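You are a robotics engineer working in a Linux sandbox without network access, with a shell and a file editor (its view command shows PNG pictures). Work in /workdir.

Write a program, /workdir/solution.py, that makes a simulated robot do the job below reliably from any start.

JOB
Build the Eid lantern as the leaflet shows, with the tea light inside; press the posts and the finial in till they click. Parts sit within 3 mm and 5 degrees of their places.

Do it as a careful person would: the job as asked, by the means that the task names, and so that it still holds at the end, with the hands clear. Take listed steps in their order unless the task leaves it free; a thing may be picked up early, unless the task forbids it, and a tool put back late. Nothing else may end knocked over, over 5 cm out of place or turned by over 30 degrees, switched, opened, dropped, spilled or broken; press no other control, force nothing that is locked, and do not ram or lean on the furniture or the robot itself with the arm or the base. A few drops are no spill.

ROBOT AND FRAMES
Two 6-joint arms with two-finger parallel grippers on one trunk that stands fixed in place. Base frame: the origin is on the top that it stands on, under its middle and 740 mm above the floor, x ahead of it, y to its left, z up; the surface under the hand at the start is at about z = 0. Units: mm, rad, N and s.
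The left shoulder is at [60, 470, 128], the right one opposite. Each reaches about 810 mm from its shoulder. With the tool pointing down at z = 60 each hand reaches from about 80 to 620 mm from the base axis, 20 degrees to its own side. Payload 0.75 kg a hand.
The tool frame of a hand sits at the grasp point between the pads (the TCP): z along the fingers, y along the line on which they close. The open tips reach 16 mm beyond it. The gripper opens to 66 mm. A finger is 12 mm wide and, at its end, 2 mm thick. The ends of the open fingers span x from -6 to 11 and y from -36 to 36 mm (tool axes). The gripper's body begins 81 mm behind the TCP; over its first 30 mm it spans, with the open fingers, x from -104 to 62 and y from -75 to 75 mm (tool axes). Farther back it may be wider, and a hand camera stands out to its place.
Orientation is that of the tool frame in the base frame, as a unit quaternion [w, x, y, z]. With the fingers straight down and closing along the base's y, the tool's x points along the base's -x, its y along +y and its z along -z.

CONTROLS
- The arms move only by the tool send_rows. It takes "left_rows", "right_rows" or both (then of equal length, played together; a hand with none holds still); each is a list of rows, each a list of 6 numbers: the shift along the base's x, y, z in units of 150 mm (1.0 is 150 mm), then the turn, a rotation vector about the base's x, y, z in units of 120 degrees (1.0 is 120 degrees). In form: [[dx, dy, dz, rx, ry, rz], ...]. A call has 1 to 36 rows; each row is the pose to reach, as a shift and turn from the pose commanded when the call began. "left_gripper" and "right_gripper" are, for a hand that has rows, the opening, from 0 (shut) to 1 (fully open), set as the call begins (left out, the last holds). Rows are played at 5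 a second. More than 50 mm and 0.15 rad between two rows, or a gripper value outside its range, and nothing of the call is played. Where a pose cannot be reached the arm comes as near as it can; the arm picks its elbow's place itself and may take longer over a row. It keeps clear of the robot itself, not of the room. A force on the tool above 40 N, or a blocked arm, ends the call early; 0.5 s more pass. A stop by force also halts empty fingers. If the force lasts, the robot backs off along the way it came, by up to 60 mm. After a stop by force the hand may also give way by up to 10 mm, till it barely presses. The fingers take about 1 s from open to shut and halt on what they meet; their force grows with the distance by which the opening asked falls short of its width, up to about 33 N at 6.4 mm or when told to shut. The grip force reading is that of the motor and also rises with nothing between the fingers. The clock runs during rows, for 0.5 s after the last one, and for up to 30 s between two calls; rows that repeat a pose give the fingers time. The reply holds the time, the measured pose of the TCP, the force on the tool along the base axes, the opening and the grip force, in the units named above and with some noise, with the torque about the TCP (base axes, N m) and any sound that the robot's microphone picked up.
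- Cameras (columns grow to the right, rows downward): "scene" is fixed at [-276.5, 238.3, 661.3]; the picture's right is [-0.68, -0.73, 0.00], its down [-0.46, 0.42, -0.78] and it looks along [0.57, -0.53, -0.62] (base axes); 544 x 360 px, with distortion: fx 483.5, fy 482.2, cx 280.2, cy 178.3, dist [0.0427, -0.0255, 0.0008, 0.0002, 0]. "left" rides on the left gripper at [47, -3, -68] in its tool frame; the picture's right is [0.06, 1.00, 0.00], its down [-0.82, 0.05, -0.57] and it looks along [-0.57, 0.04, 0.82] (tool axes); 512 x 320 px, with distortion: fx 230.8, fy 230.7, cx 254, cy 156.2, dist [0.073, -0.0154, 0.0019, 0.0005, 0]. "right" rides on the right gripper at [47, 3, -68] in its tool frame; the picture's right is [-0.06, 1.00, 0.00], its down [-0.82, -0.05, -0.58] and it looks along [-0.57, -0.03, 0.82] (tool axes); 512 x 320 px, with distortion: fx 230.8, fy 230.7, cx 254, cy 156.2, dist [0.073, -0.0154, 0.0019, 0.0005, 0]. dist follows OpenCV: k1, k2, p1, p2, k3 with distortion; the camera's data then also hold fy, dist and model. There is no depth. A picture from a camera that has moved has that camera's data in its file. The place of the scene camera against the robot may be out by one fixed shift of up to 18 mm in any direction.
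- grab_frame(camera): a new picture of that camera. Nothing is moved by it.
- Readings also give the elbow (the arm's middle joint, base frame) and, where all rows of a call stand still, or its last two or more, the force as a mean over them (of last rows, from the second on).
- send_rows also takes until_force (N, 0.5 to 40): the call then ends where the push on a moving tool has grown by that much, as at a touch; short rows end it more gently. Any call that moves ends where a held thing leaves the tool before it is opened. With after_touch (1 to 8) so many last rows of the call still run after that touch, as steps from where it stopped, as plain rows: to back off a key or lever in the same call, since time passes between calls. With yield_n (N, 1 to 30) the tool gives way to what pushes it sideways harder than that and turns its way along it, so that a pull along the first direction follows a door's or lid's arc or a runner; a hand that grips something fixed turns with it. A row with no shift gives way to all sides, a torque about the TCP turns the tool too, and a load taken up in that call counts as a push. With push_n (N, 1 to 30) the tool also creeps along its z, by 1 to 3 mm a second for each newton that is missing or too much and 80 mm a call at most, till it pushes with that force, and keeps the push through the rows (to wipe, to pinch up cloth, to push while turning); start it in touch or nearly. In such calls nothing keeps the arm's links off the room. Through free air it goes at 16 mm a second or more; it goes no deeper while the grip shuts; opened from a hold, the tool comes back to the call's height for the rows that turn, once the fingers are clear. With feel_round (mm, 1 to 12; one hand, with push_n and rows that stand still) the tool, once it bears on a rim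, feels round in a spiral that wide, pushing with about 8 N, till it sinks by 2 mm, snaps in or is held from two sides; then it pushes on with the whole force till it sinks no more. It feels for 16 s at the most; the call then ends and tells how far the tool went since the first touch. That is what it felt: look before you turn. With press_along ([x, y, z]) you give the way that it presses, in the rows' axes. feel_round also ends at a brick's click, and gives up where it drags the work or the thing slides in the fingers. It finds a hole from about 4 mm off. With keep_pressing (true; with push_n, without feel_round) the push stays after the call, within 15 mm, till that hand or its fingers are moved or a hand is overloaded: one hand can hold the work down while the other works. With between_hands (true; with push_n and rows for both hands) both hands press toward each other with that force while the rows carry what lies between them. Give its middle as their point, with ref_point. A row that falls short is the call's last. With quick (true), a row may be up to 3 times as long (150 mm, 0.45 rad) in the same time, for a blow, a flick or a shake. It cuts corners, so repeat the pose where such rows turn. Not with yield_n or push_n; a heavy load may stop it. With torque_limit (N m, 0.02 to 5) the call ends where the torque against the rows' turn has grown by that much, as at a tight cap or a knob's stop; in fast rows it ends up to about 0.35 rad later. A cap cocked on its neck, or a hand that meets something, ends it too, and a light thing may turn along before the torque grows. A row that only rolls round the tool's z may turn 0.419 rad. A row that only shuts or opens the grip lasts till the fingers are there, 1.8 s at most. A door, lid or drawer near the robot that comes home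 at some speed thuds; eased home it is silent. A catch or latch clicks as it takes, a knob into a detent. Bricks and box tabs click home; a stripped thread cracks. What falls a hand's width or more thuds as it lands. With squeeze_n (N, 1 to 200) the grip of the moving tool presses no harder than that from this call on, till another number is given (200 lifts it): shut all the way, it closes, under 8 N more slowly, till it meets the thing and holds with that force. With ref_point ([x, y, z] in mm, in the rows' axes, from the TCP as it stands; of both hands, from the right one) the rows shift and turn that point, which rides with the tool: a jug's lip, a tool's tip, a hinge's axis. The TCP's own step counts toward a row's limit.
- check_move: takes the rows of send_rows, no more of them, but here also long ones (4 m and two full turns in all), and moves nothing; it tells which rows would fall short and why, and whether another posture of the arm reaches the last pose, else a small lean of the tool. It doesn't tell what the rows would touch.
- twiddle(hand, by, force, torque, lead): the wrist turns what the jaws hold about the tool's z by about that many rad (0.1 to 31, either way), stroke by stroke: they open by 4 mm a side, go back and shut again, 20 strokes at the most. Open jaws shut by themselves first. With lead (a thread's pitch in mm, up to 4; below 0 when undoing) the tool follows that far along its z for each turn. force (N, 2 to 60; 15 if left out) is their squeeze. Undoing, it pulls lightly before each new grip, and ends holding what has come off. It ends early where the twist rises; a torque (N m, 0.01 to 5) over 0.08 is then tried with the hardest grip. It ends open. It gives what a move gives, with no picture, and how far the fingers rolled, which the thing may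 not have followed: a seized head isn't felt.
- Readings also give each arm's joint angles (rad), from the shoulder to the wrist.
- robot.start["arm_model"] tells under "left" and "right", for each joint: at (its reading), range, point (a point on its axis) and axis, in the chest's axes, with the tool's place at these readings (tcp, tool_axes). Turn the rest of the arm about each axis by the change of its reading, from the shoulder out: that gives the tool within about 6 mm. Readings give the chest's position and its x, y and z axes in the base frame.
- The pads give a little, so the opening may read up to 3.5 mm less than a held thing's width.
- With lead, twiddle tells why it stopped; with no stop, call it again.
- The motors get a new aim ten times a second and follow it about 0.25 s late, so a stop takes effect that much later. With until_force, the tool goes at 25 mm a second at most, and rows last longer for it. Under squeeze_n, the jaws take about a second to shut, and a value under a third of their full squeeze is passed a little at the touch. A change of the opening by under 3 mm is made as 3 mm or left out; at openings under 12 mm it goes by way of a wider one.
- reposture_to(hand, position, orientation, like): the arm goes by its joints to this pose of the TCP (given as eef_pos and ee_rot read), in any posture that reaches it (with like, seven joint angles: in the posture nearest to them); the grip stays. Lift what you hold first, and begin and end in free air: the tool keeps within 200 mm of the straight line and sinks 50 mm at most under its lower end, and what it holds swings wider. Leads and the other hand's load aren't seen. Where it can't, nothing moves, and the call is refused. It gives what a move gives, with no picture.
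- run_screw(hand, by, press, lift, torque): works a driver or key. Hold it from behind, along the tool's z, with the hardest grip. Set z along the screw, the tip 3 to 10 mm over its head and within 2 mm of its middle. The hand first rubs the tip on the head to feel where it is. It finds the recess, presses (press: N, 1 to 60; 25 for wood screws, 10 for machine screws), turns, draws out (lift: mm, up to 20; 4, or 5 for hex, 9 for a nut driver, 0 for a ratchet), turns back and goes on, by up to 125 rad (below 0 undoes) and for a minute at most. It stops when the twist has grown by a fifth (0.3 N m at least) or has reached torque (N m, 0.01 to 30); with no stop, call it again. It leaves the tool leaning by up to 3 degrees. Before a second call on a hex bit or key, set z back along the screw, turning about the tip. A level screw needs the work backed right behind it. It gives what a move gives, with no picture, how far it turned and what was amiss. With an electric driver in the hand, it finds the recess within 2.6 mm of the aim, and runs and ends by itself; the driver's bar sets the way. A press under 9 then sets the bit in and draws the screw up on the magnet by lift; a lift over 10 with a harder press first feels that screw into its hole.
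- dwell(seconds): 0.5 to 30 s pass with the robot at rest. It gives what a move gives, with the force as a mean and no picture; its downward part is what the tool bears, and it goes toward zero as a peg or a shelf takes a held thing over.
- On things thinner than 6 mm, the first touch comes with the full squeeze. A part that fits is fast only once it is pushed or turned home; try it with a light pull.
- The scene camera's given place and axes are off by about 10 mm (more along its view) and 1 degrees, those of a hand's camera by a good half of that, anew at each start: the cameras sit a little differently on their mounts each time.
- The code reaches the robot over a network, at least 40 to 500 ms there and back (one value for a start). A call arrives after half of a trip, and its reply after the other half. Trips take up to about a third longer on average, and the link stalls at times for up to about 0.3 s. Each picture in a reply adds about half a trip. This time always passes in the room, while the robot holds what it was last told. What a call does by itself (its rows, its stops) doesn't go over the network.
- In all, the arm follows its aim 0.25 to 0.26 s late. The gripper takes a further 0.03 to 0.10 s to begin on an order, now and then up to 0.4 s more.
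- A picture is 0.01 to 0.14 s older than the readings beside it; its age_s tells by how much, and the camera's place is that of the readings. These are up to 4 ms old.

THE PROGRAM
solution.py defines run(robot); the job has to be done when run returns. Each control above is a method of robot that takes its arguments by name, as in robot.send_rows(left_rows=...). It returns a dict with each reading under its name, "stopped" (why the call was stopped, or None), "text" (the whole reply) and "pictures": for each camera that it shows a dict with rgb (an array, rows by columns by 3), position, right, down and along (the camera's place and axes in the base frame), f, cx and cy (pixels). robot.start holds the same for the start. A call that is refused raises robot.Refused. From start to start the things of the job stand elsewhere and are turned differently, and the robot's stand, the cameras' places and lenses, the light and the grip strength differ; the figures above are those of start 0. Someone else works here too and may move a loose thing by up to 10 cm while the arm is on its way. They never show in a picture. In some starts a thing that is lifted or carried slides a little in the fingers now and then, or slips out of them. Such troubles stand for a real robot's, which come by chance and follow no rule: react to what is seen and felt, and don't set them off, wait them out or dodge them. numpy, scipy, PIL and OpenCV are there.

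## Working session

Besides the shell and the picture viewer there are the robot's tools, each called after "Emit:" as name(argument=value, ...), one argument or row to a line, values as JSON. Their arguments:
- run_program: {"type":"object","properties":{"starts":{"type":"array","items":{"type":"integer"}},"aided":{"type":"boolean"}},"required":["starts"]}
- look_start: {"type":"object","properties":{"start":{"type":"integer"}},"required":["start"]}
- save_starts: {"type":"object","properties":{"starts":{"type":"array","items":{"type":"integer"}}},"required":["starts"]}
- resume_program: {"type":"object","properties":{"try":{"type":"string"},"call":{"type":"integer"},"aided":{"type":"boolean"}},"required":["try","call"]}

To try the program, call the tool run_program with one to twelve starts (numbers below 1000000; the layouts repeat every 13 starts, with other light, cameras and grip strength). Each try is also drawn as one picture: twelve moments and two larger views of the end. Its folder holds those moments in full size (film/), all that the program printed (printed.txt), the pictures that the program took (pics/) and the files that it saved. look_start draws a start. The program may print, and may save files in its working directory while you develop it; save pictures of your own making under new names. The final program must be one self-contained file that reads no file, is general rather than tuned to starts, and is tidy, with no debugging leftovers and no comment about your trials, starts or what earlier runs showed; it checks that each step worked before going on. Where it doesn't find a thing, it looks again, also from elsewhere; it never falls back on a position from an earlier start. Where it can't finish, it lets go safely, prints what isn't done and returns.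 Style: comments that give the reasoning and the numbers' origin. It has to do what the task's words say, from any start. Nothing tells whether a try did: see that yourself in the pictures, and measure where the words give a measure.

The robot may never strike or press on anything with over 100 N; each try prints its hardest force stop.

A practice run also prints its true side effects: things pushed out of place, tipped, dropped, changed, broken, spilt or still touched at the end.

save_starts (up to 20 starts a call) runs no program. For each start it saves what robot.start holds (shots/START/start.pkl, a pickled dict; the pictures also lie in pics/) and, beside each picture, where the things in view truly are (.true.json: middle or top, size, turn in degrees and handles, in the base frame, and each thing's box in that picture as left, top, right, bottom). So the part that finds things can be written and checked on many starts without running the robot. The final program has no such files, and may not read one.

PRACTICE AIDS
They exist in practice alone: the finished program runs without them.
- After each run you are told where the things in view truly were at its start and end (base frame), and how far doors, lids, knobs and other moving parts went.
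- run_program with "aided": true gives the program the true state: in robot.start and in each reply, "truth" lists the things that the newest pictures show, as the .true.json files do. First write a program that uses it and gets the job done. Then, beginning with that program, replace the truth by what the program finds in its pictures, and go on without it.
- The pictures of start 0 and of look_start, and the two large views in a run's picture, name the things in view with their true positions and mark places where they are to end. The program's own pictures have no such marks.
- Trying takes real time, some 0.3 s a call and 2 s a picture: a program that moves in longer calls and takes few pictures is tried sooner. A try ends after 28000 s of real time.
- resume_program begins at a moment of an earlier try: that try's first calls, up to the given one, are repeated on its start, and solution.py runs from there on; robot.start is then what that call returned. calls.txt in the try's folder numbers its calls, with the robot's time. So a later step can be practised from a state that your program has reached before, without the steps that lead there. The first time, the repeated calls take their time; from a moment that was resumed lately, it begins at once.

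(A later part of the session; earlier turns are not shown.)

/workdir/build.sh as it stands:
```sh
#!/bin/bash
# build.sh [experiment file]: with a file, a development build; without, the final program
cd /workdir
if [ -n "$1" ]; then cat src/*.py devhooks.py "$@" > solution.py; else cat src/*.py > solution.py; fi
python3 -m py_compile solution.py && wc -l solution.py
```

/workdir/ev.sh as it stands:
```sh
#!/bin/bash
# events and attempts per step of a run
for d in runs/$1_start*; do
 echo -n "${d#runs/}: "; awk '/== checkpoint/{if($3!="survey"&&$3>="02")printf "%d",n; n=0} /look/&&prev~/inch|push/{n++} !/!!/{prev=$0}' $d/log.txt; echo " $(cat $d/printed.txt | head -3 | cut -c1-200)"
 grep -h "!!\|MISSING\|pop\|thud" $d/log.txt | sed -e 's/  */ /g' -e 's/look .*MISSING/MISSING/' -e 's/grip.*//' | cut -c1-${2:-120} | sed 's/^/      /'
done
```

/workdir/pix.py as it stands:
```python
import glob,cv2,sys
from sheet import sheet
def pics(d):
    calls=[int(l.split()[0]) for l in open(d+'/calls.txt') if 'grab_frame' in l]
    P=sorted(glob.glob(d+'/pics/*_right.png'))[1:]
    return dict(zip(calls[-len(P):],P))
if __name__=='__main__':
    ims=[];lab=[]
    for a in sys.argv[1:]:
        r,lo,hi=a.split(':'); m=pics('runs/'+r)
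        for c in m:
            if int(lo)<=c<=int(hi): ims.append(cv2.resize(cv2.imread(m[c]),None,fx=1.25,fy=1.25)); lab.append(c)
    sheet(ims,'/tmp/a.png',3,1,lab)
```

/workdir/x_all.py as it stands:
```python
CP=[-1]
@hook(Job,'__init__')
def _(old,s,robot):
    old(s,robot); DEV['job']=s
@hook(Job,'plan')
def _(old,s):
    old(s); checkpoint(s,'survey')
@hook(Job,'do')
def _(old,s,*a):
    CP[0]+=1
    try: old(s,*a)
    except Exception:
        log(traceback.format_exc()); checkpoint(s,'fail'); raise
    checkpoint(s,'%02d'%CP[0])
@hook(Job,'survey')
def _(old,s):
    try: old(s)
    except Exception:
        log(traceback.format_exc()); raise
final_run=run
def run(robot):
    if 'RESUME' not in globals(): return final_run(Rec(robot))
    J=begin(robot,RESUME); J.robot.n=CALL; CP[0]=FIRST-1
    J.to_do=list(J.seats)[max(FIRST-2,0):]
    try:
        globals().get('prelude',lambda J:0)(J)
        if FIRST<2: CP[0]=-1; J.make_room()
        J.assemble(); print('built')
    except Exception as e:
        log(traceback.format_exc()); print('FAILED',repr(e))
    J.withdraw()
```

```bash
cd /workdir && python3 pix.py 062_start3007:1:21 062_start3007:338:348; cat devhooks.py; cat src/c_shapes.py
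```

```text
# ======== development only
import pickle, os, time, traceback, copy
np.set_printoptions(precision=2, suppress=True, linewidth=200)
class Rec:
    def __init__(s, robot): s.r=robot; s.start=robot.start; s.Refused=robot.Refused; s.n=0; s.last=None; s.truth=robot.start.get('truth'); s.t=0; s.npic=0
    def watch(s):
        seen=s.__dict__.setdefault('seen',{})
        for t in s.truth:
            if any(k in t['name'] for k in ('base','rack','roof','tea','finial','board')):
                c=np.array(t['centre']); old=seen.get(t['name']); J=DEV['job']
                held=J is not None and J.held is not None and J.held.name.split()[0] in t['name']
                if old is not None and not held and not old[1] and np.linalg.norm(c-old[0])>8: log('!! MOVED',t['name'],old[0],'->',c,'yaw',t['yaw'],'tilt',t['tilt'])
                seen[t['name']]=(c,held)
    def __getattr__(s,name):
        if name.startswith('__'): raise AttributeError(name)
        def call(**kw):
            s.n+=1; r=getattr(s.r,name)(**kw)
            if r.get('truth'):
                s.truth=r['truth']; s.watch()
            if name=='grab_frame': s.npic+=1
            s.t=r.get('t',s.t); s.last=r
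            return r
        return call
LOG=open('log.txt','w'); DEV={'verbose':True,'draw':True,'job':None,'point':None}
def log(*a): print(*a,file=LOG,flush=True)
def hook(cls,name):
    def deco(f):
        old=getattr(cls,name)
        setattr(cls,name,lambda s,*a,**k:f(old,s,*a,**k))
    return deco
def rel(J):
    """held thing against the base, else the tool in the world"""
    if J is None: return ''
    if J.held is not None and J.base.pose is not None:
        T=inv(J.base.pose)@J.world.where(J.held); v=six(turn(Z*-(yaw_of(T)-wrap(yaw_of(T),np.pi/2)))@T)
        return 'held %s %s'%(T[:3,3],v[3:]/DEG)
    return 'tool %s'%J.arm.tool()[:3,3].round(1)
@hook(Arm,'send')
def _(old,s,aims,opening=None,**k):
    import sys
    try: ok=old(s,aims,opening,**k)
    except Lost:
        log('%3d %6.1f !! LOST'%(s.robot.n,s.robot.t),DEV['job'].held and DEV['job'].held.name,rel(DEV['job']),'o%.1f'%s.opening,s.stopped,s.robot.last['text'].partition('heard')[2][:40]); raise
    r=s.robot.last
    extra=[l for l in r['text'].split('\n') if not l.startswith(('t:','left_','right_','chest','right joints'))]
    f=sys._getframe(2); who=f.f_code.co_name
    if who=='follow': who=f.f_back.f_code.co_name
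    if s.side=='right': log('%3d %6.1f %-8s'%(s.robot.n,s.robot.t,who),rel(DEV['job']),'F',s.force.round(1),'o%.1f'%s.opening,s.stopped or '',' '.join(extra)[:200])
    return ok
def overlay(fit,pic,scale=2):
    im=(255*np.clip(pic.rgb/255,0,1)**0.75).astype(np.uint8)[:,:,::-1]
    im=cv2.resize(im,None,fx=scale,fy=scale,interpolation=cv2.INTER_CUBIC)
    for i,m in fit.marks.items():
        if not len(m.points) or m.picture is not pic: continue
        T=fit.items[i][2]; g,w=m.choose(T,1.5); uv=pic.project(apply(T,m.points))
        for p,ww in zip(uv,w):
            cv2.circle(im,tuple(int(v) for v in ((p+0.5)*scale-0.5)*16),12,(0,255,0) if ww>0.15 else (0,0,255),-1,cv2.LINE_AA,4)
    return im
def state(J):
    W=J.world; idx=lambda o: None if o is None else 'arm' if o is J.arm else W.things.index(o)
    return copy.deepcopy(dict(arm={k:v for k,v in J.arm.__dict__.items() if k!='robot'},cov=W.cov,last_q=W.last_q,leaflet=J.leaflet,held=idx(J.held),
        things=[(t.name,t.pose,idx(t.on)) for t in W.things],extra={k:v for k,v in J.__dict__.items() if k in ('fixtures',)},seats=[(idx(t),idx(s.on),s.pose,s.turns,s.rim) for t,s in J.seats.items()],homes=[(idx(t),idx(s.on),s.pose,s.turns,s.rim) for t,s in J.homes.items()]))
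def restore(J,st):
    st=copy.deepcopy(st); W=J.world; J.arm.__dict__.update(st['arm']); W.cov,W.last_q,J.leaflet=np.pad(st['cov'],(0,len(W.cov)-len(st['cov']))),st['last_q'],st['leaflet']
    ref=lambda i: None if i is None else J.arm if i=='arm' else W.things[i]
    for t,(name,T,on) in zip(W.things,st['things']):
        t.name,t.pose,t.on=name,T,ref(on)
        if 'panel' in name: t.shape=PANELS[name.split()[0]]
    J.held=ref(st['held']); J.__dict__.update(st['extra']); J.seats={ref(t):Seat(ref(o),*r) for t,o,*r in st.get('seats',[])}; J.homes={ref(t):Seat(ref(o),*r) for t,o,*r in st.get('homes',[])}
def checkpoint(J,tag):
    n=J.robot.n; pickle.dump(state(J),open('cp_%s.pkl'%tag,'wb')); log('== checkpoint',tag,'call',n,'t',J.robot.t)
@hook(World,'fit')
def _(old,s,pic,wanted,*a,**k):
    fit=old(s,pic,wanted,*a,**k); DEV['fit']=fit
    return fit
@hook(Bench,'study')
def _(old,s,pic,*needed):
    n=s.robot.n; before=rel(s); held=None if s.held is None else s.held.pose.copy()
    fresh=s.robot.last is not None and 'pictures' in s.robot.last and not hasattr(pic,'n'); pic.n=n
    if DEV['draw'] and fresh and s.finial.pose is not None:
        p=copy.copy(pic); p._maps={}; p.rgb=pic.rgb.astype(np.float16)
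        pickle.dump((state(s),p.__dict__,[s.world.things.index(t) for t in needed]),open('look_%03d.pkl'%n,'wb'))
    missing=old(s,pic,*needed); fit=DEV['fit']
    if s.finial.pose is not None:
        log('%3d   look'%n,' '.join('%s %.2f/%d'%(t.name[:6],fit.shares[t],fit.counts[t]) for t in fit.shares if fit.counts[t]),'s%.1f'%fit.surprise,
            'MISSING %s'%[t.name for t in missing] if missing else '','' if held is None else 'grip %s'%(gap(held,s.held.pose)*[1,1,1,57.3,57.3,57.3]),'->',rel(s))
        if DEV['draw']: cv2.imwrite('fit_%03d.jpg'%n,overlay(fit,pic))
    return missing
@hook(Handling,'follow_slide')
def _(old,s,pic):
    a=s.held.pose; old(s,pic)
    if s.held.pose is not a: log('%3d   !! SLIDE'%s.robot.n,s.held.name,gap(a,s.held.pose)*[1,1,1,57.3,57.3,57.3])
@hook(Bench,'search')
def _(old,s,thing,*a,**k):
    log('%3d   !! SEARCH'%s.robot.n,thing.name); r=old(s,thing,*a,**k); log('   found',thing.name,six(s.world.where(thing))*[1,1,1,57.3,57.3,57.3]); return r
@hook(Handling,'sits')
def _(old,s,part,*a,**k):
    ok=old(s,part,*a,**k); log('  seated' if ok else '  !! NOT seated',part.name,six(inv(s.seats[part].pose)@part.pose)*[1,1,1,57.3,57.3,57.3]); return ok
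@hook(Trouble,'__init__')
def _(old,s,*a):
    old(s,*a); log('   !! %s'%type(s).__name__,*a)
@hook(Lost,'__init__')
def _(old,s,*a):
    old(s,*a)
    if 'fingers' not in a[0]: log('   !! Lost',*a)
@hook(Handling,'shove')
def _(old,s,part):
    log('   !! SHOVE',part.name,part.pose[:3,3]); old(s,part); log('   shoved to',part.pose[:3,3])
def begin(robot,resume=None):
    J=Job(Rec(robot)); DEV['job']=J
    if resume:
        st=pickle.load(open(resume,'rb')); restore(J,st[0] if isinstance(st,tuple) else st)
    return J


# ---------------------------------------------------------------- the things (mm, measured in close-up pictures)

def finger_shape(side):
    """One finger in the tool frame, with its tip's inner face on y = 0: a wedge and its wide root."""
    def points(*p):
        return np.array(p, float) * (1, side, 1)
    near, far, outer = points((9.1, -0.2, 12.9), (-0.8, -0.2, 12.9), (9.1, 1.6, 12.9))
    outer_back, far_back = points((18.6, 22.6, -35), (-18.3, 4.7, -35))
    shape = Shape().line(outer, outer_back, (1, 0, -0.3), -side * Y, "black")
    shape.line(far, far_back, (0, -side, -0.3), X, "black").line(near, far, (0, -side, -0.3), -Z, "black")
    shape.solid(points((9, 0, 12.8), (-0.7, 0, 12.8), (9, 1.5, 12.8), (-0.7, 1.5, 12.8),
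                       (19.5, 5.3, -40), (19.5, 24.6, -40), (-30, 8.3, -68), (-30, 34, -68)))
    return shape.solid(points(*[(x, y, z) for x, z in ((19.5, -40), (25, -44), (27, -54), (22, -66), (0, -66))
                                for y in (6, 27)]))


FINGERS = [(side, finger_shape(side)) for side in (1, -1)]
FINGERTIP = np.array([4.2, 0, 12.9])
# The gripper's body as the task gives it, a wider part behind it up to the wrist, and the camera.
HAND = (Shape().solid(square(83, -81, 75, (-21, 0)) + square(83, -111, 75, (-21, 0)))
        .solid(square(90, -111, 80, (-20, 0)) + square(60, -230, 60))
        .solid(square(25, -52, 25, (50, 0)) + square(25, -111, 25, (50, 0))))


def fingers_in(picture, camera_in_tool, opening, wanted=False):
    return [(picture, shape, inv(camera_in_tool) @ shift(y=side * opening / 2), wanted) for side, shape in FINGERS]


def find_mount(pictures, nominal):
    """The camera's true place on the hand, from the outline of the fully open fingers.

    A fit that begins too far off settles on each finger's long edge alone, which is 55 % of the outline. So it
    is begun from ever farther places (mm, camera axes) till both fingers are met all round."""
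    def scene(x):
        return [item for p in pictures for item in fingers_in(p, nominal @ nudge(x), 66.0, True)]
    cov = np.diag(np.square([4, 4, 9] + [0.5 * DEG] * 3))
    places = itertools.product((0, -7, 7), (0, -6, 6, -12, 12), (0, -12, 12, -24, 24))
    for place in sorted(places, key=lambda p: np.linalg.norm(np.divide(p, (4, 4, 9)))):
        fit = Fit(scene, cov, [*place, 0, 0, 0], 30)
        if np.reshape(list(fit.found.values()), (-1, len(FINGERS))).mean(0).min() > 0.75:
            return nominal @ nudge(fit.x)
    raise Trouble("the hand's camera does not show the fingers")


BASE_TOP, BOARD_TOP = 18.0, 8.0
SOCKETS = [shift(42 * sx, 42 * sy, BASE_TOP) for sx, sy in ((1, 1), (1, -1), (-1, 1), (-1, -1))]
POST_LENGTH, PEG_LENGTH = 100.0, 12.0
POST_TOP = BASE_TOP + POST_LENGTH
PANEL_WIDTH, PANEL_HEIGHT, PANEL_THICKNESS = 75.0, 97.0, 2.0
TEA_LIGHT_HEIGHT, RING_HEIGHT = 16.0, 4.0
COLLAR_TOP, EAVE_DEPTH, FINIAL_PEG = 62.0, 7.0, 9.8
RACK_DEPTH = 13.0
RACK_POSTS = [shift(x, y, 21) for y in (-40, -95) for x in (28, -28)]
RACK_PANELS = [shift(0, y, 8) for y in (12, 46, 80, 114)]


def base_shape():
    shape = Shape().stack([square(57, 0), square(57, BASE_TOP)], [None, "green", "green"])
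    for socket in SOCKETS:
        mouth = apply(socket, square(7.1, 0))
        for a, b in zip(mouth, np.roll(mouth, -1, 0)):
            shape.line(a, b, Z, np.cross(unit(b - a), Z), "green")
    top = BASE_TOP + RING_HEIGHT
    ring = [circle(23.1, BASE_TOP), circle(23.1, top), circle(19.8, top), circle(19.8, BASE_TOP)]
    shape.stack(ring, [None, "gold", "gold", "gold", None], hides=False)
    shape.patch("green", np.vstack([border(square(52, BASE_TOP)), circle(31, BASE_TOP)]))
    shape.patch("green", border(square(66, BASE_TOP / 2)), -1)
    return shape.patch("gold", circle(21.5, top), 0.7).patch("gold", circle(8, top), -0.5).lying(90 * DEG)


def post_shape():
    """16 mm square with a groove 3 wide and 4 deep in each face, on a wooden peg; the origin is at its shoulder."""
    face = np.array([(7.9, -7.9, 0), (7.9, -1.5, 0), (4, -1.5, 0), (4, 1.5, 0), (7.9, 1.5, 0)])
    outline = np.vstack([apply(turn(Z * k * np.pi / 2), face) for k in range(4)])
    shape = Shape(0.65).stack([outline, outline + POST_LENGTH * Z], ["gold"] * 3, hides=False)
    for half, at in [(4, (0, 0))] + [(3.2, (4.7 * sx, 4.7 * sy)) for sx in (1, -1) for sy in (1, -1)]:
        shape.solid(square(half, 0, at=at) + square(half, POST_LENGTH, at=at))
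    shape.patch("gold", [(x, y, 25) for x in range(-30, 31, 5) for y in (-4, 0, 4)]).lying(np.pi)
    return shape.stack([square(6, -PEG_LENGTH), square(6, 0)], ["wood", "wood", None])


def rack_shape():
    """A felt board with two wooden blocks, one for the posts and one for the panels."""
    shape = Shape().stack([square(62.5, z, 135) for z in (0, 7.7)], [None, "wood", "felt"])
    blocks = [(44.8, (0, -67.5)), (63.9, (0, 63))]
    for half, at in blocks:
        shape.stack([square(45.9, z, half, at) for z in (7.7, 21)], ["wood"] * 3)
    shape.patch("felt", np.vstack([border(square(55, 7.7, 129)), border(square(40, 7.7, 8, (0, -122)))]))
    shape.patch("felt", border(square(71, 4, 143)), -1)
    shape.patch("felt", np.vstack([border(square(36, 21, half - 9, at)) for half, at in blocks]), -1)
    return shape.patch("gold", np.vstack([apply(at, square(4, 50)) for at in RACK_POSTS]), 0.3)


def board_shape():
    """The felt board on which the small parts came, with a wooden holder."""
    shape = Shape(0.4).stack([square(75, z, 115) for z in (0, BOARD_TOP)], [None, "wood", "felt"])
    shape.stack([square(17.5, z, at=(40, -85)) for z in (BOARD_TOP, 20)], ["wood"] * 3)
    shape.patch("felt", border(square(69, BOARD_TOP, 109))).patch("felt", border(square(83, 4, 123)), -1)
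    return shape.patch("felt", border(square(10, 20, at=(40, -85))), -0.3)


def panel_shape(colour):
    """Printed on both faces (x across, z up from its foot), with white cut edges."""
    low, high = (square(PANEL_WIDTH / 2, z, PANEL_THICKNESS / 2) for z in (0, PANEL_HEIGHT))
    walls = [([low[i], low[(i + 1) % 4], high[(i + 1) % 4], high[i]], ("card" if i % 2 else colour))
             for i in range(4)]
    return Shape(0.3, 7.0).mesh(walls + [(low[::-1], "card"), (high, "card")], True).solid(low + high)


def tea_light_shape():
    top = TEA_LIGHT_HEIGHT
    shape = Shape().stack([circle(19, 0), circle(19, top)], ["white"] * 3, creases=True)
    flame = [circle(r, z, 12) for r, z in ((2.5, top), (4.4, 22), (4.2, 27), (0.7, 35.7))]
    shape.stack(flame, [None, "gold", "gold", "gold", None])
    shape.patch("white", np.vstack([circle(11, top), circle(15, top)])).patch("white", circle(29, top / 2), -1)
    return shape.patch("gold", circle(1.5, 25, 4), 0.3).lying(0)


def roof_shape():
    """A green pyramid with a gold collar round the finial's hole. Its gold eave fits over the posts
    like a lid, with 1.5 mm of play."""
    shape = Shape().stack([square(57, 0), square(57, 11), square(53.1, 11), square(15.5, 42.5)],
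                          [None, "gold", "gold", "green", None], creases=True)
    collar = [circle(14.1, 42.5), circle(14.1, COLLAR_TOP), circle(4.2, COLLAR_TOP), circle(4.2, 52)]
    shape.stack(collar, ["green", "gold", "gold", "any", None], hides=False, creases=True)
    shape.solid(np.vstack(collar[:2]))
    shape.patch("gold", circle(9, COLLAR_TOP)).patch("gold", border(square(55, 11)), 0.5)
    return shape.patch("green", border(square(46, 17))).patch("green", border(square(64, 11)), -1).lying(90 * DEG)


def finial_shape():
    """A round-tipped peg under a barrel, and on it a crescent in the x-z plane; the origin is at its shoulder."""
    profile = ((1.5, -9.8), (3.2, -8.4), (4, -6), (4, 0), (9, 0), (9, 13.5), (3, 16.5))
    shape = Shape(0.45).stack([circle(r, z, 20) for r, z in profile], ["gold"] * 7 + [None])
    outer = [(11.7 * np.sin(a), 28 - 11.7 * np.cos(a)) for a in np.linspace(-126, 126, 17) * DEG]
    inner = [(9 * np.sin(a), 32.8 - 9 * np.cos(a)) for a in np.linspace(-103, 103, 17) * DEG]
    # Each ring is one cut across the crescent, from horn to horn.
    cuts = [[(xo, -1.5, zo), (xo, 1.5, zo), (xi, 1.5, zi), (xi, -1.5, zi)] for (xo, zo), (xi, zi) in zip(outer, inner)]
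    shape.stack(cuts, ["gold"] * 18)
    # It lies with its crescent level, toward +x and 2 degrees down.
    shape.patch("gold", [(x, y, 13) for x in (2, 7, 12) for y in (-5, 0, 5)] + [(19, y, 10) for y in (-4, 0, 4)])
    shape.patch("gold", [(x, y, 10) for x in (-5, 24, 29) for y in ((0,) if x < 0 else (-9.5, 9.5))], 0.3)
    shape.patch("gold", border(square(32, 8, 18, (12, 0))), -1.5)
    level = pose(np.array([Y, Z, X]).T, (0, 0, 9.4))
    # After a fall the crescent may also stand on its rim, 6 degrees up.
    rest, on_rim = level @ turn(X * 2 * DEG), level @ turn(X * -6 * DEG) @ turn(Z * 90 * DEG)
    about_face = flat(22, 0, np.pi)
    return shape.lying(2 * np.pi, rest, [about_face @ rest, on_rim, about_face @ on_rim])


BASE, POST, RACK, TEA_LIGHT = base_shape(), post_shape(), rack_shape(), tea_light_shape()
BOARD, ROOF, FINIAL = board_shape(), roof_shape(), finial_shape()
PANELS = {colour: panel_shape(colour) for colour in ("purple", "green")}
```

View /tmp/a.png

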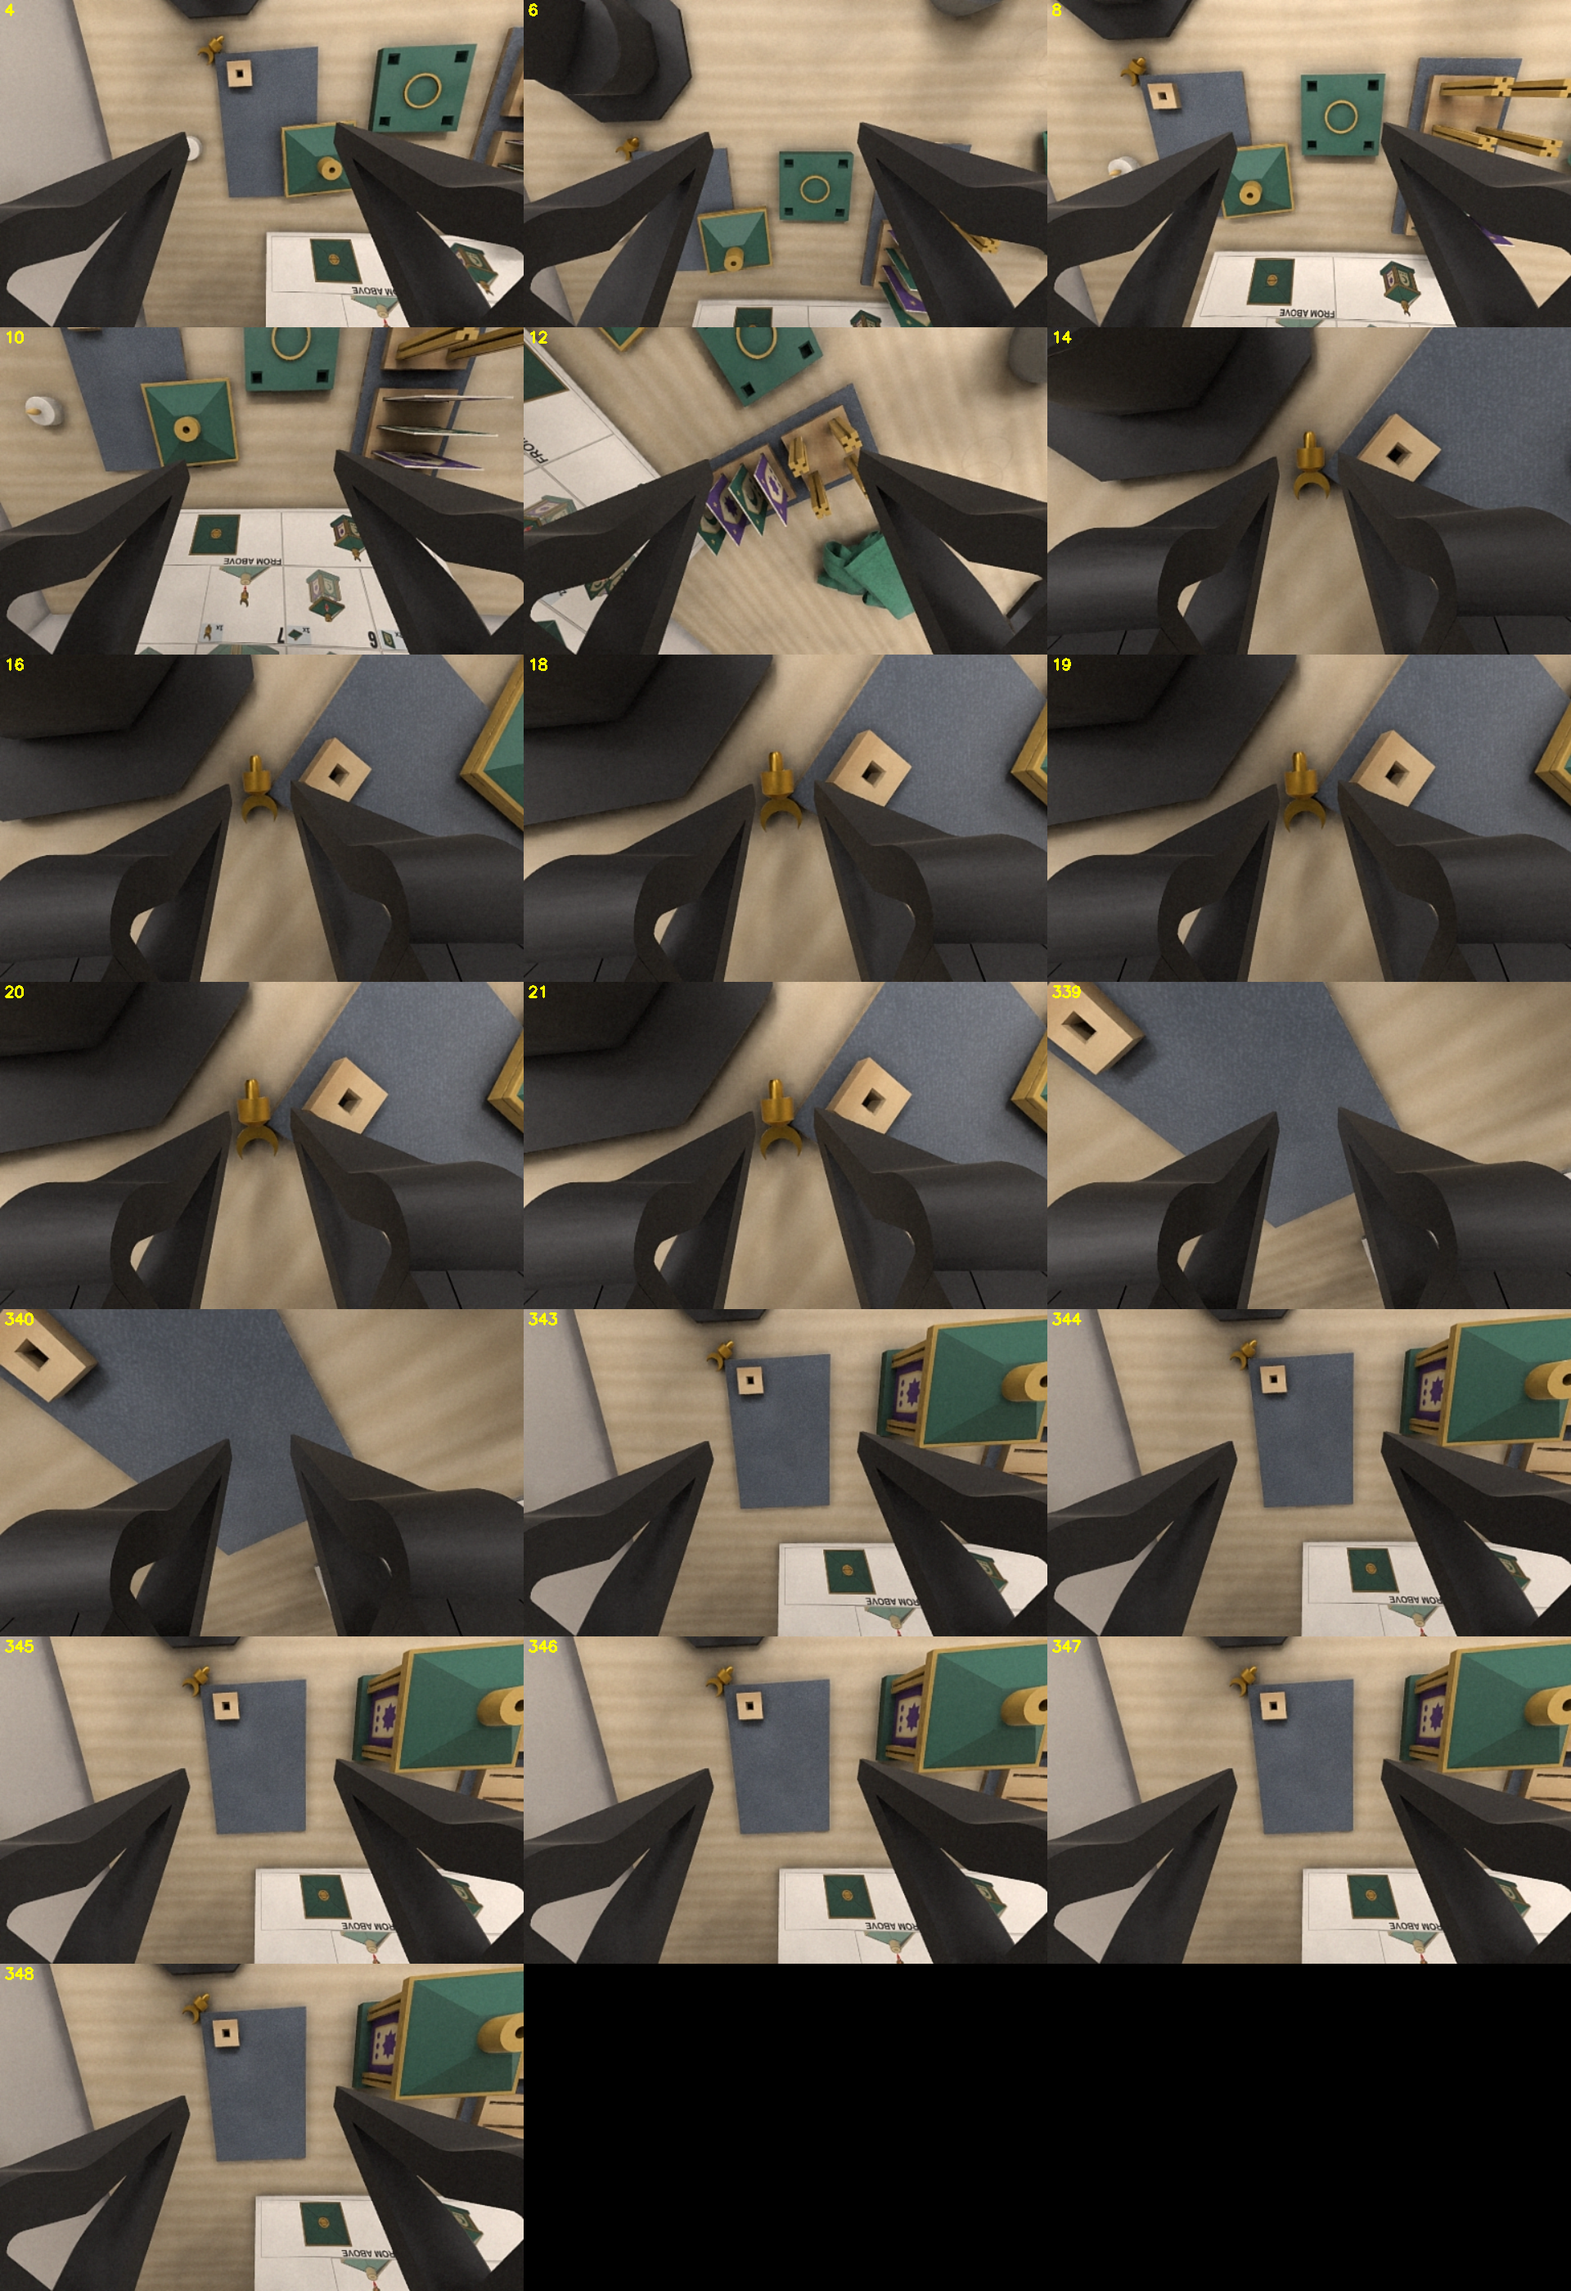

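```bash
cd /workdir && ./build.sh x_all.py
```

```text
2290 solution.py
```

Emit:
run_program(
  starts=[3007,3011],
  aided=true,
)

```text
start 3007: the program ran to its end; ended at 914 s after 449 calls; force stops 0; side effects: none; picture: runs/063_start3007/film.png
truly, at the start (base frame, mm): lantern base middle [281.0, -191.0, 11.0], turned 177.0 degrees; green lantern panel middle [462.0, -46.0, 57.0], turned -96.0 degrees; purple lantern panel middle [428.0, -43.0, 57.0], turned -96.0 degrees; purple lantern panel middle [360.0, -36.0, 57.0], turned -96.0 degrees; green lantern panel middle [394.0, -40.0, 57.0], turned -96.0 degrees; battery tea light middle [349.0, -537.0, 18.0], turned -109.0 degrees; lantern roof middle [376.0, -325.0, 39.0], turned -88.0 degrees; lantern post middle [258.0, 2.0, 65.0], turned -96.0 degrees; lantern post middle [252.0, -54.0, 65.0], turned -96.0 degrees; lantern post middle [312.0, -4.0, 65.0], turned -96.0 degrees; lantern post middle [307.0, -59.0, 65.0], turned -96.0 degrees; crescent finial middle [203.0, -482.0, 9.0], turned 40.0 degrees; lantern parts board middle [325.0, -405.0, 10.0], turned -90.0 degrees; lantern leaflet middle [612.0, -211.0, 133.0], turned -92.0 degrees; lantern parts rack middle [349.0, -35.0, 11.0], turned -96.0 degrees; green t-shirt middle [304.0, 208.0, 23.0], its own corners (two of the hem, then the upper outer ends) [[215.0, 188.0, 2.0], [285.0, 129.0, 15.0], [359.0, 120.0, 11.0], [269.0, 309.0, 1.0]], the middle of its top edge [411.0, 175.0, 14.0], 24% lying open
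truly, at the end (base frame, mm): lantern base middle [271.0, -199.0, 11.0], turned -180.0 degrees; purple lantern panel middle [271.0, -157.0, 67.0], turned -180.0 degrees; green lantern panel middle [229.0, -199.0, 67.0], turned -90.0 degrees; lantern roof middle [270.0, -199.0, 142.0], turned -90.0 degrees; lantern post middle [229.0, -241.0, 62.0], turned -90.0 degrees; lantern post middle [228.0, -157.0, 62.0], turned -90.0 degrees; lantern post middle [313.0, -157.0, 62.0], turned -89.0 degrees; crescent finial middle [270.0, -198.0, 186.0], turned -90.0 degrees; green t-shirt middle [304.0, 208.0, 23.0], its own corners (two of the hem, then the upper outer ends) [[215.0, 188.0, 2.0], [285.0, 129.0, 15.0], [359.0, 120.0, 11.0], [269.0, 309.0, 1.0]], the middle of its top edge [411.0, 175.0, 14.0], 24% lying open; lantern parts rack middle [349.0, -36.0, 11.0], turned -96.0 degrees; lantern parts board middle [326.0, -404.0, 10.0], turned -90.0 degrees
The lantern is built.

start 3011: the program ran to its end; ended at 612 s after 407 calls; force stops 0; side effects: none; picture: runs/063_start3011/film.png
truly, at the start (base frame, mm): lantern base middle [281.0, -224.0, 11.0], turned -102.0 degrees; green lantern panel middle [381.0, -55.0, 57.0], turned -106.0 degrees; purple lantern panel middle [348.0, -45.0, 57.0], turned -106.0 degrees; purple lantern panel middle [283.0, -26.0, 57.0], turned -106.0 degrees; green lantern panel middle [316.0, -35.0, 57.0], turned -106.0 degrees; battery tea light middle [397.0, -202.0, 18.0], turned -54.0 degrees; lantern roof middle [386.0, -456.0, 37.0], turned 0.0 degrees; lantern post middle [190.0, 31.0, 65.0], turned -106.0 degrees; lantern post middle [174.0, -23.0, 65.0], turned -106.0 degrees; lantern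 post middle [242.0, 16.0, 65.0], turned -106.0 degrees; lantern post middle [226.0, -38.0, 65.0], turned -106.0 degrees; crescent finial middle [459.0, -276.0, 9.0], turned 101.0 degrees; lantern parts rack middle [273.0, -23.0, 11.0], turned -106.0 degrees; lantern parts board middle [295.0, -395.0, 10.0], turned -96.0 degrees; green t-shirt middle [304.0, 208.0, 23.0], its own corners (two of the hem, then the upper outer ends) [[215.0, 188.0, 2.0], [285.0, 129.0, 15.0], [359.0, 120.0, 11.0], [269.0, 309.0, 1.0]], the middle of its top edge [411.0, 175.0, 14.0], 24% lying open; lantern leaflet middle [605.0, -221.0, 133.0], turned -90.0 degrees
truly, at the end (base frame, mm): lantern base middle [278.0, -226.0, 11.0], turned -101.0 degrees; green lantern panel middle [319.0, -235.0, 67.0], turned -101.0 degrees; purple lantern panel middle [270.0, -267.0, 67.0], turned 169.0 degrees; purple lantern panel middle [286.0, -184.0, 67.0], turned 169.0 degrees; green lantern panel middle [236.0, -218.0, 67.0], turned -101.0 degrees; battery tea light middle [278.0, -226.0, 36.0], turned -32.0 degrees; lantern roof middle [277.0, -227.0, 142.0], turned 79.0 degrees; lantern post middle [229.0, -259.0, 62.0], turned -101.0 degrees; lantern post middle [245.0, -177.0, 62.0], turned -101.0 degrees; lantern post middle [311.0, -276.0, 62.0], turned -101.0 degrees; lantern post middle [327.0, -193.0, 62.0], turned -102.0 degrees; crescent finial middle [277.0, -226.0, 186.0], turned -102.0 degrees; green t-shirt middle [304.0, 208.0, 23.0], its own corners (two of the hem, then the upper outer ends) [[215.0, 188.0, 2.0], [285.0, 129.0, 15.0], [359.0, 120.0, 11.0], [269.0, 309.0, 1.0]], the middle of its top edge [411.0, 175.0, 14.0], 24% lying open; lantern parts rack middle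 [273.0, -23.0, 11.0], turned -106.0 degrees; lantern parts board middle [295.0, -395.0, 10.0], turned -96.0 degrees
The lantern is built.
```

```bash
cd /workdir && cp /tmp/cand_062.py solution.py; ./ev.sh 063 | grep -v SLIDE; head -70 runs/063_start3007/log.txt | cut -c1-200
```

```text
063_start3007: 011111111111 The lantern is built.
       !! Trouble the arm was stopped on its way (out of reach)
       !! SHOVE finial [ 189.74 -474.51 7.62]
       13 !! SEARCH finial
       !! Trouble the hand finds no way to take the finial
       !! SHOVE finial [ 191.1 -473.45 6.06]
       17 !! SEARCH finial
       !! Trouble the hand finds no way to take the finial
       !! SHOVE finial [ 191.82 -473.06 7.94]
       18 !! SEARCH finial
       !! Trouble the hand finds no way to take the finial
       !! SHOVE finial [ 191.05 -473.6 9.62]
       19 !! SEARCH finial
       !! Trouble the hand finds no way to take the finial
       !! SHOVE finial [ 191.3 -474.12 9.12]
       20 !! SEARCH finial
       !! Trouble the hand finds no way to take the finial
       !! Trouble the hand finds no way to take the finial
       !! SHOVE finial [ 192.07 -473.93 5.12]
      333 !! SEARCH finial
       !! Trouble the hand finds no way to take the finial
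       !! SHOVE finial [ 190.05 -475.53 4.88]
      347 MISSING ['finial'] -> tool [ 237.9 -499.6 48.1]
      !! MOVED crescent finial [ 204. -480. 9.] -> [ 175. -478. 9.] yaw 27.0 tilt 88
      354 !! SEARCH finial
      357 MISSING ['finial', 'finial'] -> tool [ 206.3 -498.7 68.8]
      359 MISSING ['finial', 'finial'] -> tool [ 188.5 -485.2 33.8]
      359 MISSING ['finial', 'finial'] -> tool [ 188.5 -485.2 33.8]
      359 !! SEARCH finial
       !! Trouble the finial could not be 
       !! SHOVE finial [ 172.92 -468.84 6.68]
       !! Trouble the arm was stopped on its way (out of reach)
       !! SHOVE finial [ 172.92 -468.84 6.68]
       !! Trouble the arm was stopped on its way (out of reach)
       !! SHOVE finial [ 172.92 -468.84 6.68]
      !! MOVED crescent finial [ 181. -479. 9.] -> [ 223. -548. 9.] yaw 15.0 tilt 92
      382 !! SEARCH finial
063_start3011: 11111111111 The lantern is built.
  2    4.7 survey   tool [ 299.1 -400.2  288.4] F [3.  1.4 1.5] o65.9  
  5    9.4 survey   tool [ 150.  -221.2  284.5] F [0.6 1.  1.4] o65.9  
  7   12.3 survey   tool [ 271.2 -222.1  276.1] F [-2.3 -0.8 -1.8] o65.9  
  9   15.2 survey   tool [ 379.8 -219.8  271.7] F [-2.8 -1.6 -1.7] o65.9  
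 11   19.0 survey   tool [289.4 -96.1 259.5] F [-1.5 -5.4 -2.8] o65.9  
 12   look finial 0.86/76 s1.5   -> tool [ 291.6 -100.9  255.9]
 12   look finial 0.89/72 s0.4   -> tool [ 291.7 -101.   256. ]
 12   look board 0.89/114 s0.6   -> tool [ 291.4 -101.   257.1]
 12   look board 0.86/91 s1.6   -> tool [ 291.4 -100.8  257.1]
== checkpoint survey call 12 t 19.0
== checkpoint 00 call 12 t 19.0
 13   39.2 travel   tool [ 203.9 -488.2   71.3] F [ 1.9 -0.3 -1.1] o26.9 out of reach right hand out of reach, approached as far as the arm can: row 18 (row 18: the arm would meet the robot's body; sh
   !! Trouble the arm was stopped on its way (out of reach)
   !! SHOVE finial [ 189.74 -474.51    7.62]
 13   !! SEARCH finial
   found finial [ 190.82 -473.46    7.49   85.61   37.79   24.9 ]
   shoved to [ 190.82 -473.46    7.49]
 15   52.1 travel   tool [ 192.9 -497.7   71.4] F [ 1.9 -1.4 -0.3] o26.9  
 16   look finial 0.70/98 s1.3   -> tool [ 193.1 -497.7   71.4]
 17   54.4 straight tool [ 198.  -494.5   51.4] F [0.  0.3 1.7] o26.9 out of reach right hand out of reach, approached as far as the arm can: row 3 (row 3: the arm would meet the robot's body; short b
   !! Trouble the hand finds no way to take the finial
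   !! SHOVE finial [ 191.1  -473.45    6.06]
 17   !! SEARCH finial
   found finial [ 191.82 -473.06    7.94   88.28   30.12   29.64]
   shoved to [ 191.82 -473.06    7.94]
   !! Trouble the hand finds no way to take the finial
   !! SHOVE finial [ 191.82 -473.06    7.94]
 18   !! SEARCH finial
   found finial [ 191.05 -473.6     9.62   91.46   26.08   38.03]
   shoved to [ 191.05 -473.6     9.62]
   !! Trouble the hand finds no way to take the finial
   !! SHOVE finial [ 191.05 -473.6     9.62]
 19   !! SEARCH finial
   found finial [ 191.3  -474.12    9.12   89.63   28.96   34.64]
   shoved to [ 191.3  -474.12    9.12]
   !! Trouble the hand finds no way to take the finial
   !! SHOVE finial [ 191.3  -474.12    9.12]
 20   !! SEARCH finial
   found finial [ 191.7  -474.08    7.89   86.07   35.12   24.47]
   shoved to [ 191.7  -474.08    7.89]
   !! Trouble the hand finds no way to take the finial
Traceback (most recent call last):
  File "solution.py", line 2270, in _
    try: old(s,*a)
         ~~~^^^^^^
  File "solution.py", line 2098, in do
    if step(part):
       ~~~~^^^^^^
  File "solution.py", line 2003, in free
    self.pick(part, anyhow)
    ~~~~~~~~~^^^^^^^^^^^^^^
  File "solution.py", line 1716, in pick
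    self.take(part, grip, seat, ignore)
    ~~~~~~~~~^^^^^^^^^^^^^^^^^^^^^^^^^^
  File "solution.py", line 1682, in take
    raise Trouble(f"the hand finds no way to take the {part.name}")
<run_path>.Trouble: the hand finds no way to take the finial

== checkpoint fail call 21 t 54.4
 22  106.4 travel   tool [306.  -57.8 169.9] F [-1.8 -3.3 -0.9] o35.8  
 23   look rack 0.88/278 post 0.95/95 post 0.83/94 post 0.98/112 post 0.97/34 purple 1.00/31 green  1.00/45 purple 0.98/60 green  0.67/64 s3.2   -> tool [306.9 -56.3 168.6]
 24  109.2 straight tool [304.4 -58.7 124.3] F [2.3 4.2 0.4] o35.8  
 25   look rack 0.90/277 post 0.97/138 post 0.85/117 post 0.97/163 post 1.00/4 purple 1.00/33 green  1.00/47 purple 1.00/43 green  0.56/16 s3.7   -> tool [304.7 -57.6 124.8]
 26  111.3 straight tool [304.9 -58.4 114.7] F [ 1.   2.8 -0.1] o35.8  
 27  112.7 inch     tool [305.3 -58.3 112.4] F [1.1 2.6 0.6] o35.8  
 28  114.1 inch     tool [307.3 -59.5 110.5] F [0.8 1.9 0.5] o35.8  
 29  115.4 inch     tool [307.1 -59.9 108.8] F [1.  1.  0.9] o35.8  
 30  117.8 grip     tool [306.8 -60.  108.7] F [1.6 1.8 1.8] o15.0  
 31  120.0 straight held [ 19.44 133.19  40.83] [-0.35 -0.23 -2.26] F [-0.7  0.2 -1.1] o15.0  
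 32  122.2 travel   held [41.86 41.9  47.63] [-0.08 -0.62  0.11] F [1.5 3.  0.3] o15.0  
```

```bash
cd /workdir && python3 pix.py 062_start3011:300:476 && ls runs/062_start3011/pics/*_right.png | wc -l; grep -c . runs/062_start3011/calls.txt; cat src/e_world.py
```

```text
99
476


# ---------------------------------------------------------------- where things are

class Thing:
    """A shape with its pose on what carries it: the table (None), another thing, or the arm."""

    def __init__(self, name, shape, slot):
        self.name, self.shape, self.slot = name, shape, slot
        self.pose, self.on = None, None

    def root(self):
        return self.on.root() if isinstance(self.on, Thing) else self


class World:
    """The things' poses and the arm's errors, with one covariance for all (an extended Kalman filter).

    Every picture so improves both, and most of all the place of a held part against its target."""

    def __init__(self, arm):
        self.arm, self.things = arm, []
        self.cov = np.diag(arm.ERROR_SPREAD ** 2)
        self.last_q = arm.q

    def add(self, name, shape):
        thing = Thing(name, shape, len(self.cov) + np.arange(6))
        self.cov = np.pad(self.cov, (0, 6))
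        self.things.append(thing)
        return thing

    def put(self, thing, T, spread, on=None):
        """Start afresh with a thing."""
        thing.pose, thing.on = T, on
        self.cov[thing.slot] = 0
        self.cov[:, thing.slot] = 0
        self.doubt(thing, spread)

    def doubt(self, thing, spread):
        """Let a thing have shifted and turned by so much: a held one in the tool's frame, any other in
        its own. If that lies on its side, its y is taken to be up, however it has rolled."""
        effect, axes = np.eye(6), thing.pose[:3, :3]
        if thing.on is self.arm:
            effect[:3, 3:] = np.cross(np.eye(3), thing.pose[:3, 3]).T
        else:
            lying = np.array([np.cross(Z, axes[:, 2]), Z, axes[:, 2]]).T
            effect[:3, :3] = effect[3:, 3:] = axes if abs(axes[2, 2]) > 0.5 else lying
        self.cov[np.ix_(thing.slot, thing.slot)] += effect * np.square(spread) @ effect.T

    def where(self, thing):
        carrier = np.eye(4) if thing.on is None else self.arm.tool() if thing.on is self.arm else self.where(thing.on)
        return carrier @ thing.pose

    def known(self, thing):
        return thing.pose is not None and (thing.on in (None, self.arm) or self.known(thing.on))

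    def fit(self, pictures, wanted, reach=20.0):
        """Fit the wanted things to some pictures, changing nothing yet."""
        arm = self.arm
        free = list(dict.fromkeys(list(wanted) + [t.root() for t in wanted]))
        shown = list(wanted) + [t for t in self.things if self.known(t) and t not in wanted]
        slots = np.concatenate([np.arange(len(arm.errors))] + [t.slot for t in free])
        part = {t: slice(len(arm.errors) + 6 * k, len(arm.errors) + 6 * k + 6) for k, t in enumerate(free)}
        fingers = {picture: fingers_in(picture, arm.mount, picture.opening) for picture in pictures}

        def items(picture, x):
            to_camera = {arm: inv(arm.mount), None: inv(arm.camera(picture, arm.errors + x[:len(arm.errors)]))}

            def place(t):
                if t not in to_camera:
                    to_camera[t] = place(t.on) @ (moved(t.pose, x[part[t]]) if t in part else t.pose)
                return to_camera[t]
            return [(picture, t.shape, place(t), t in wanted) for t in shown] + fingers[picture]

        # What the error model leaves out grows with the way that the joints have come since the last fit.
        cov = self.cov.copy()
        way = np.linalg.norm(pictures[-1].q - self.last_q)
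        seat = np.arange(len(arm.errors) - 6, len(arm.errors))
        cov[seat, seat] += np.repeat([0.4, 0.08 * DEG], 3) ** 2 * min(way + 0.02, 1.5)
        fit = Fit(lambda x: [item for p in pictures for item in items(p, x)], cov[np.ix_(slots, slots)], reach=reach)
        fit.picture, fit.slots, fit.before = pictures[-1], slots, cov
        counts, found, quality = (np.reshape(list(figure.values()), (len(pictures), -1))
                                  for figure in (fit.count, fit.found, fit.quality))
        weights = counts / np.maximum(counts.sum(0), 1)
        fit.counts, fit.shares, fit.merits = (dict(zip(wanted, figure.sum(0)))
                                              for figure in (counts, found * weights, quality * weights))
        fit.poses = {t: moved(t.pose, fit.x[part[t]]) for t in wanted}
        fit.shows = lambda t: fit.counts[t] >= 12 and fit.shares[t] > t.shape.least_share
        return fit

    def keep(self, fit):
        """Take a fit over. What was not in it follows as far as its errors go together with those that were."""
        inner = fit.before[np.ix_(fit.slots, fit.slots)]
        gain = np.linalg.solve(inner, fit.before[fit.slots]).T
        change = gain @ fit.x
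        cov = fit.before - gain @ (inner - fit.cov) @ gain.T
        self.cov, self.last_q = (cov + cov.T) / 2, fit.picture.q
        self.arm.errors = self.arm.errors + change[:len(self.arm.errors)]
        for thing in self.things:
            if thing.pose is not None:
                thing.pose = moved(thing.pose, change[thing.slot])


class Plan:
    """The table from above, put together from pictures: colour maps at any height on a 2.5 mm grid.
    What lies behind the fingers, or behind the `hiding` things, is left out."""

    CELL = 2.5

    def __init__(self, world, pictures, low, high, hiding=()):
        arm = world.arm
        self.xy = np.stack(np.meshgrid(*[np.arange(a, b, self.CELL) for a, b in zip(low, high)]), -1)
        self.views, self._maps = [], {}
        for picture in pictures:
            free = np.ones(picture.rgb.shape[:2], np.float32)
            to_camera = inv(arm.camera(picture))
            in_view = [(t.shape, inv(arm.mount) @ t.pose if t.on is arm else to_camera @ world.where(t))
                       for t in hiding]
            for shape, T in in_view + [item[1:3] for item in fingers_in(picture, arm.mount, picture.opening)]:
                for _, corners in shape.solids:
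                    ends = apply(T, corners)
                    lines = np.vstack([np.linspace(a, ends, 12).reshape(-1, 3) for a in ends])
                    outline = picture.project(lines[lines[:, 2] > 6]).clip(-2000, 2000)
                    if len(outline):
                        cv2.fillConvexPoly(free, cv2.convexHull(outline.astype(np.int32)), 0)
            self.views.append((picture, to_camera, cv2.erode(free, np.ones((7, 7)))))

    def colour(self, colour, z):
        """The mean likeness to a colour at height z, and where any picture shows that level."""
        if (colour, z) not in self._maps:
            total = weight = 0
            for picture, to_camera, free in self.views:
                points = apply(to_camera, np.dstack([self.xy, np.full(self.xy.shape[:2], z)]))
                pixels = picture.project(points)
                # Steep views count most, since tall things hide least in them.
                steep = (inv(to_camera)[2, 3] - z) / np.linalg.norm(points, axis=2)
                shows = picture.sample(pixels, free) * picture.inside(pixels, 1) * (points[..., 2] > 20) * steep ** 6
                total, weight = total + shows * picture.sample(pixels, picture.map(colour)), weight + shows
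            self._maps[colour, z] = (total / np.maximum(weight, 1e-6)).astype(np.float32), weight > 0.01
        return self._maps[colour, z]

    def sweep(self, shape, floor=0.0, allowed=True, most=4):
        """The best places for a shape by its colour patches, as (score up to 1, place), the best first."""
        reach = max(np.abs(points[:, :2]).max() for _, points, _ in shape.patches) * 1.45
        half = int(reach / self.CELL) + 1
        yaws = np.linspace(0, shape.repeats, int(shape.repeats * min(reach, 130) / 8) + 1, endpoint=False)
        best, best_yaw = np.full(self.xy.shape[:2], -9.0), np.zeros(self.xy.shape[:2])
        for yaw in yaws:
            score = 0
            for colour, points, weight in shape.patches:
                like, seen = self.colour(colour, points[0, 2] + floor)
                cells = np.round(apply(turn(Z * yaw), points)[:, :2] / self.CELL).astype(int) + half
                kernel = np.zeros((2 * half + 1,) * 2, np.float32)
                np.add.at(kernel, (cells[:, 1], cells[:, 0]), weight / len(cells))
                # What no picture shows neither speaks for a place nor against it.
                score = score + cv2.filter2D(np.where(seen, like, np.float32(0.3)), -1, kernel)
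            best_yaw, best = np.where(score > best, yaw, best_yaw), np.maximum(best, score)
        best = np.where(allowed, best / sum(max(weight, 0) for _, _, weight in shape.patches), -9)
        places = []
        for _ in range(most):
            cell = np.unravel_index(best.argmax(), best.shape)
            places.append((best[cell], flat(*self.xy[cell], best_yaw[cell], floor)))
            best[np.linalg.norm(self.xy - self.xy[cell], axis=2) < 30] = -9
        return places

    def gold(self, points):
        """The pictures' votes on whether points in space are gold: up to 1 each for, and 1.5 against."""
        votes = 0
        for picture, to_camera, free in self.views:
            seen = apply(to_camera, points)
            pixels = picture.project(seen)
            # Closing fills a post's dark groove, and blurring makes its middle count most.
            like = cv2.morphologyEx(picture.map("gold"), cv2.MORPH_CLOSE, np.ones((5, 5)))
            vote = np.minimum(4 * picture.sample(pixels, cv2.GaussianBlur(like, (0, 0), 2)) - 1.5, 1)
            votes = votes + vote * picture.sample(pixels, free) * picture.inside(pixels) * (seen[..., 2] > 20)
        return votes

    def bar(self, allowed):
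        """The pose of the middle of the gold bar, as long as a post and leaning anyhow, that the pictures
        best agree on; None if there is none. Guesses through pairs of gold points are bettered by trial."""
        rng, xy = np.random.default_rng(0), self.xy[::2, ::2]
        grid = np.vstack([np.dstack([xy, np.full(xy.shape[:2], z)]) for z in range(8, 125, 5)])
        votes = np.where(np.vstack([allowed[::2, ::2]] * (len(grid) // len(xy))), self.gold(grid), 0)
        points = grid[votes > max(0.6 * votes.max(), 1.2)]
        if len(points) < 8:
            return None
        ends = points[rng.integers(len(points), size=(20000, 2))]
        apart = np.linalg.norm(ends[:, 1] - ends[:, 0], axis=1)
        ends = ends[(apart > 10) & (apart < POST_LENGTH)]
        along = np.r_[np.linspace(-46, 46, 13), -60, 60]
        for scatter in (10, 6, 4, 3, 2, 1.5, 1, 0):
            middle, axis = ends.mean(1, keepdims=True), unit(np.diff(ends, axis=1))
            votes, ends = self.gold(middle + along[:, None] * axis), middle + POST_LENGTH / 2 * axis * [[-1], [1]]
            # Gold beyond its ends counts against it, and so does sinking into the table.
            score = votes[:, :-2].sum(1) - 2 * votes[:, -2:].clip(0).sum(1) + (ends[..., 2].min(1) - 6).clip(max=0)
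            ends = np.repeat(ends[np.argsort(-score)[:40]], 40, 0)
            ends += rng.normal(0, scatter, ends.shape)
        if not len(ends) or score.max() < 13:
            return None
        axis = unit(ends[0, 1] - ends[0, 0])
        across = unit(np.cross(Z, axis))
        return pose(np.array([across, np.cross(axis, across), axis]).T, ends[0].mean(0))
```

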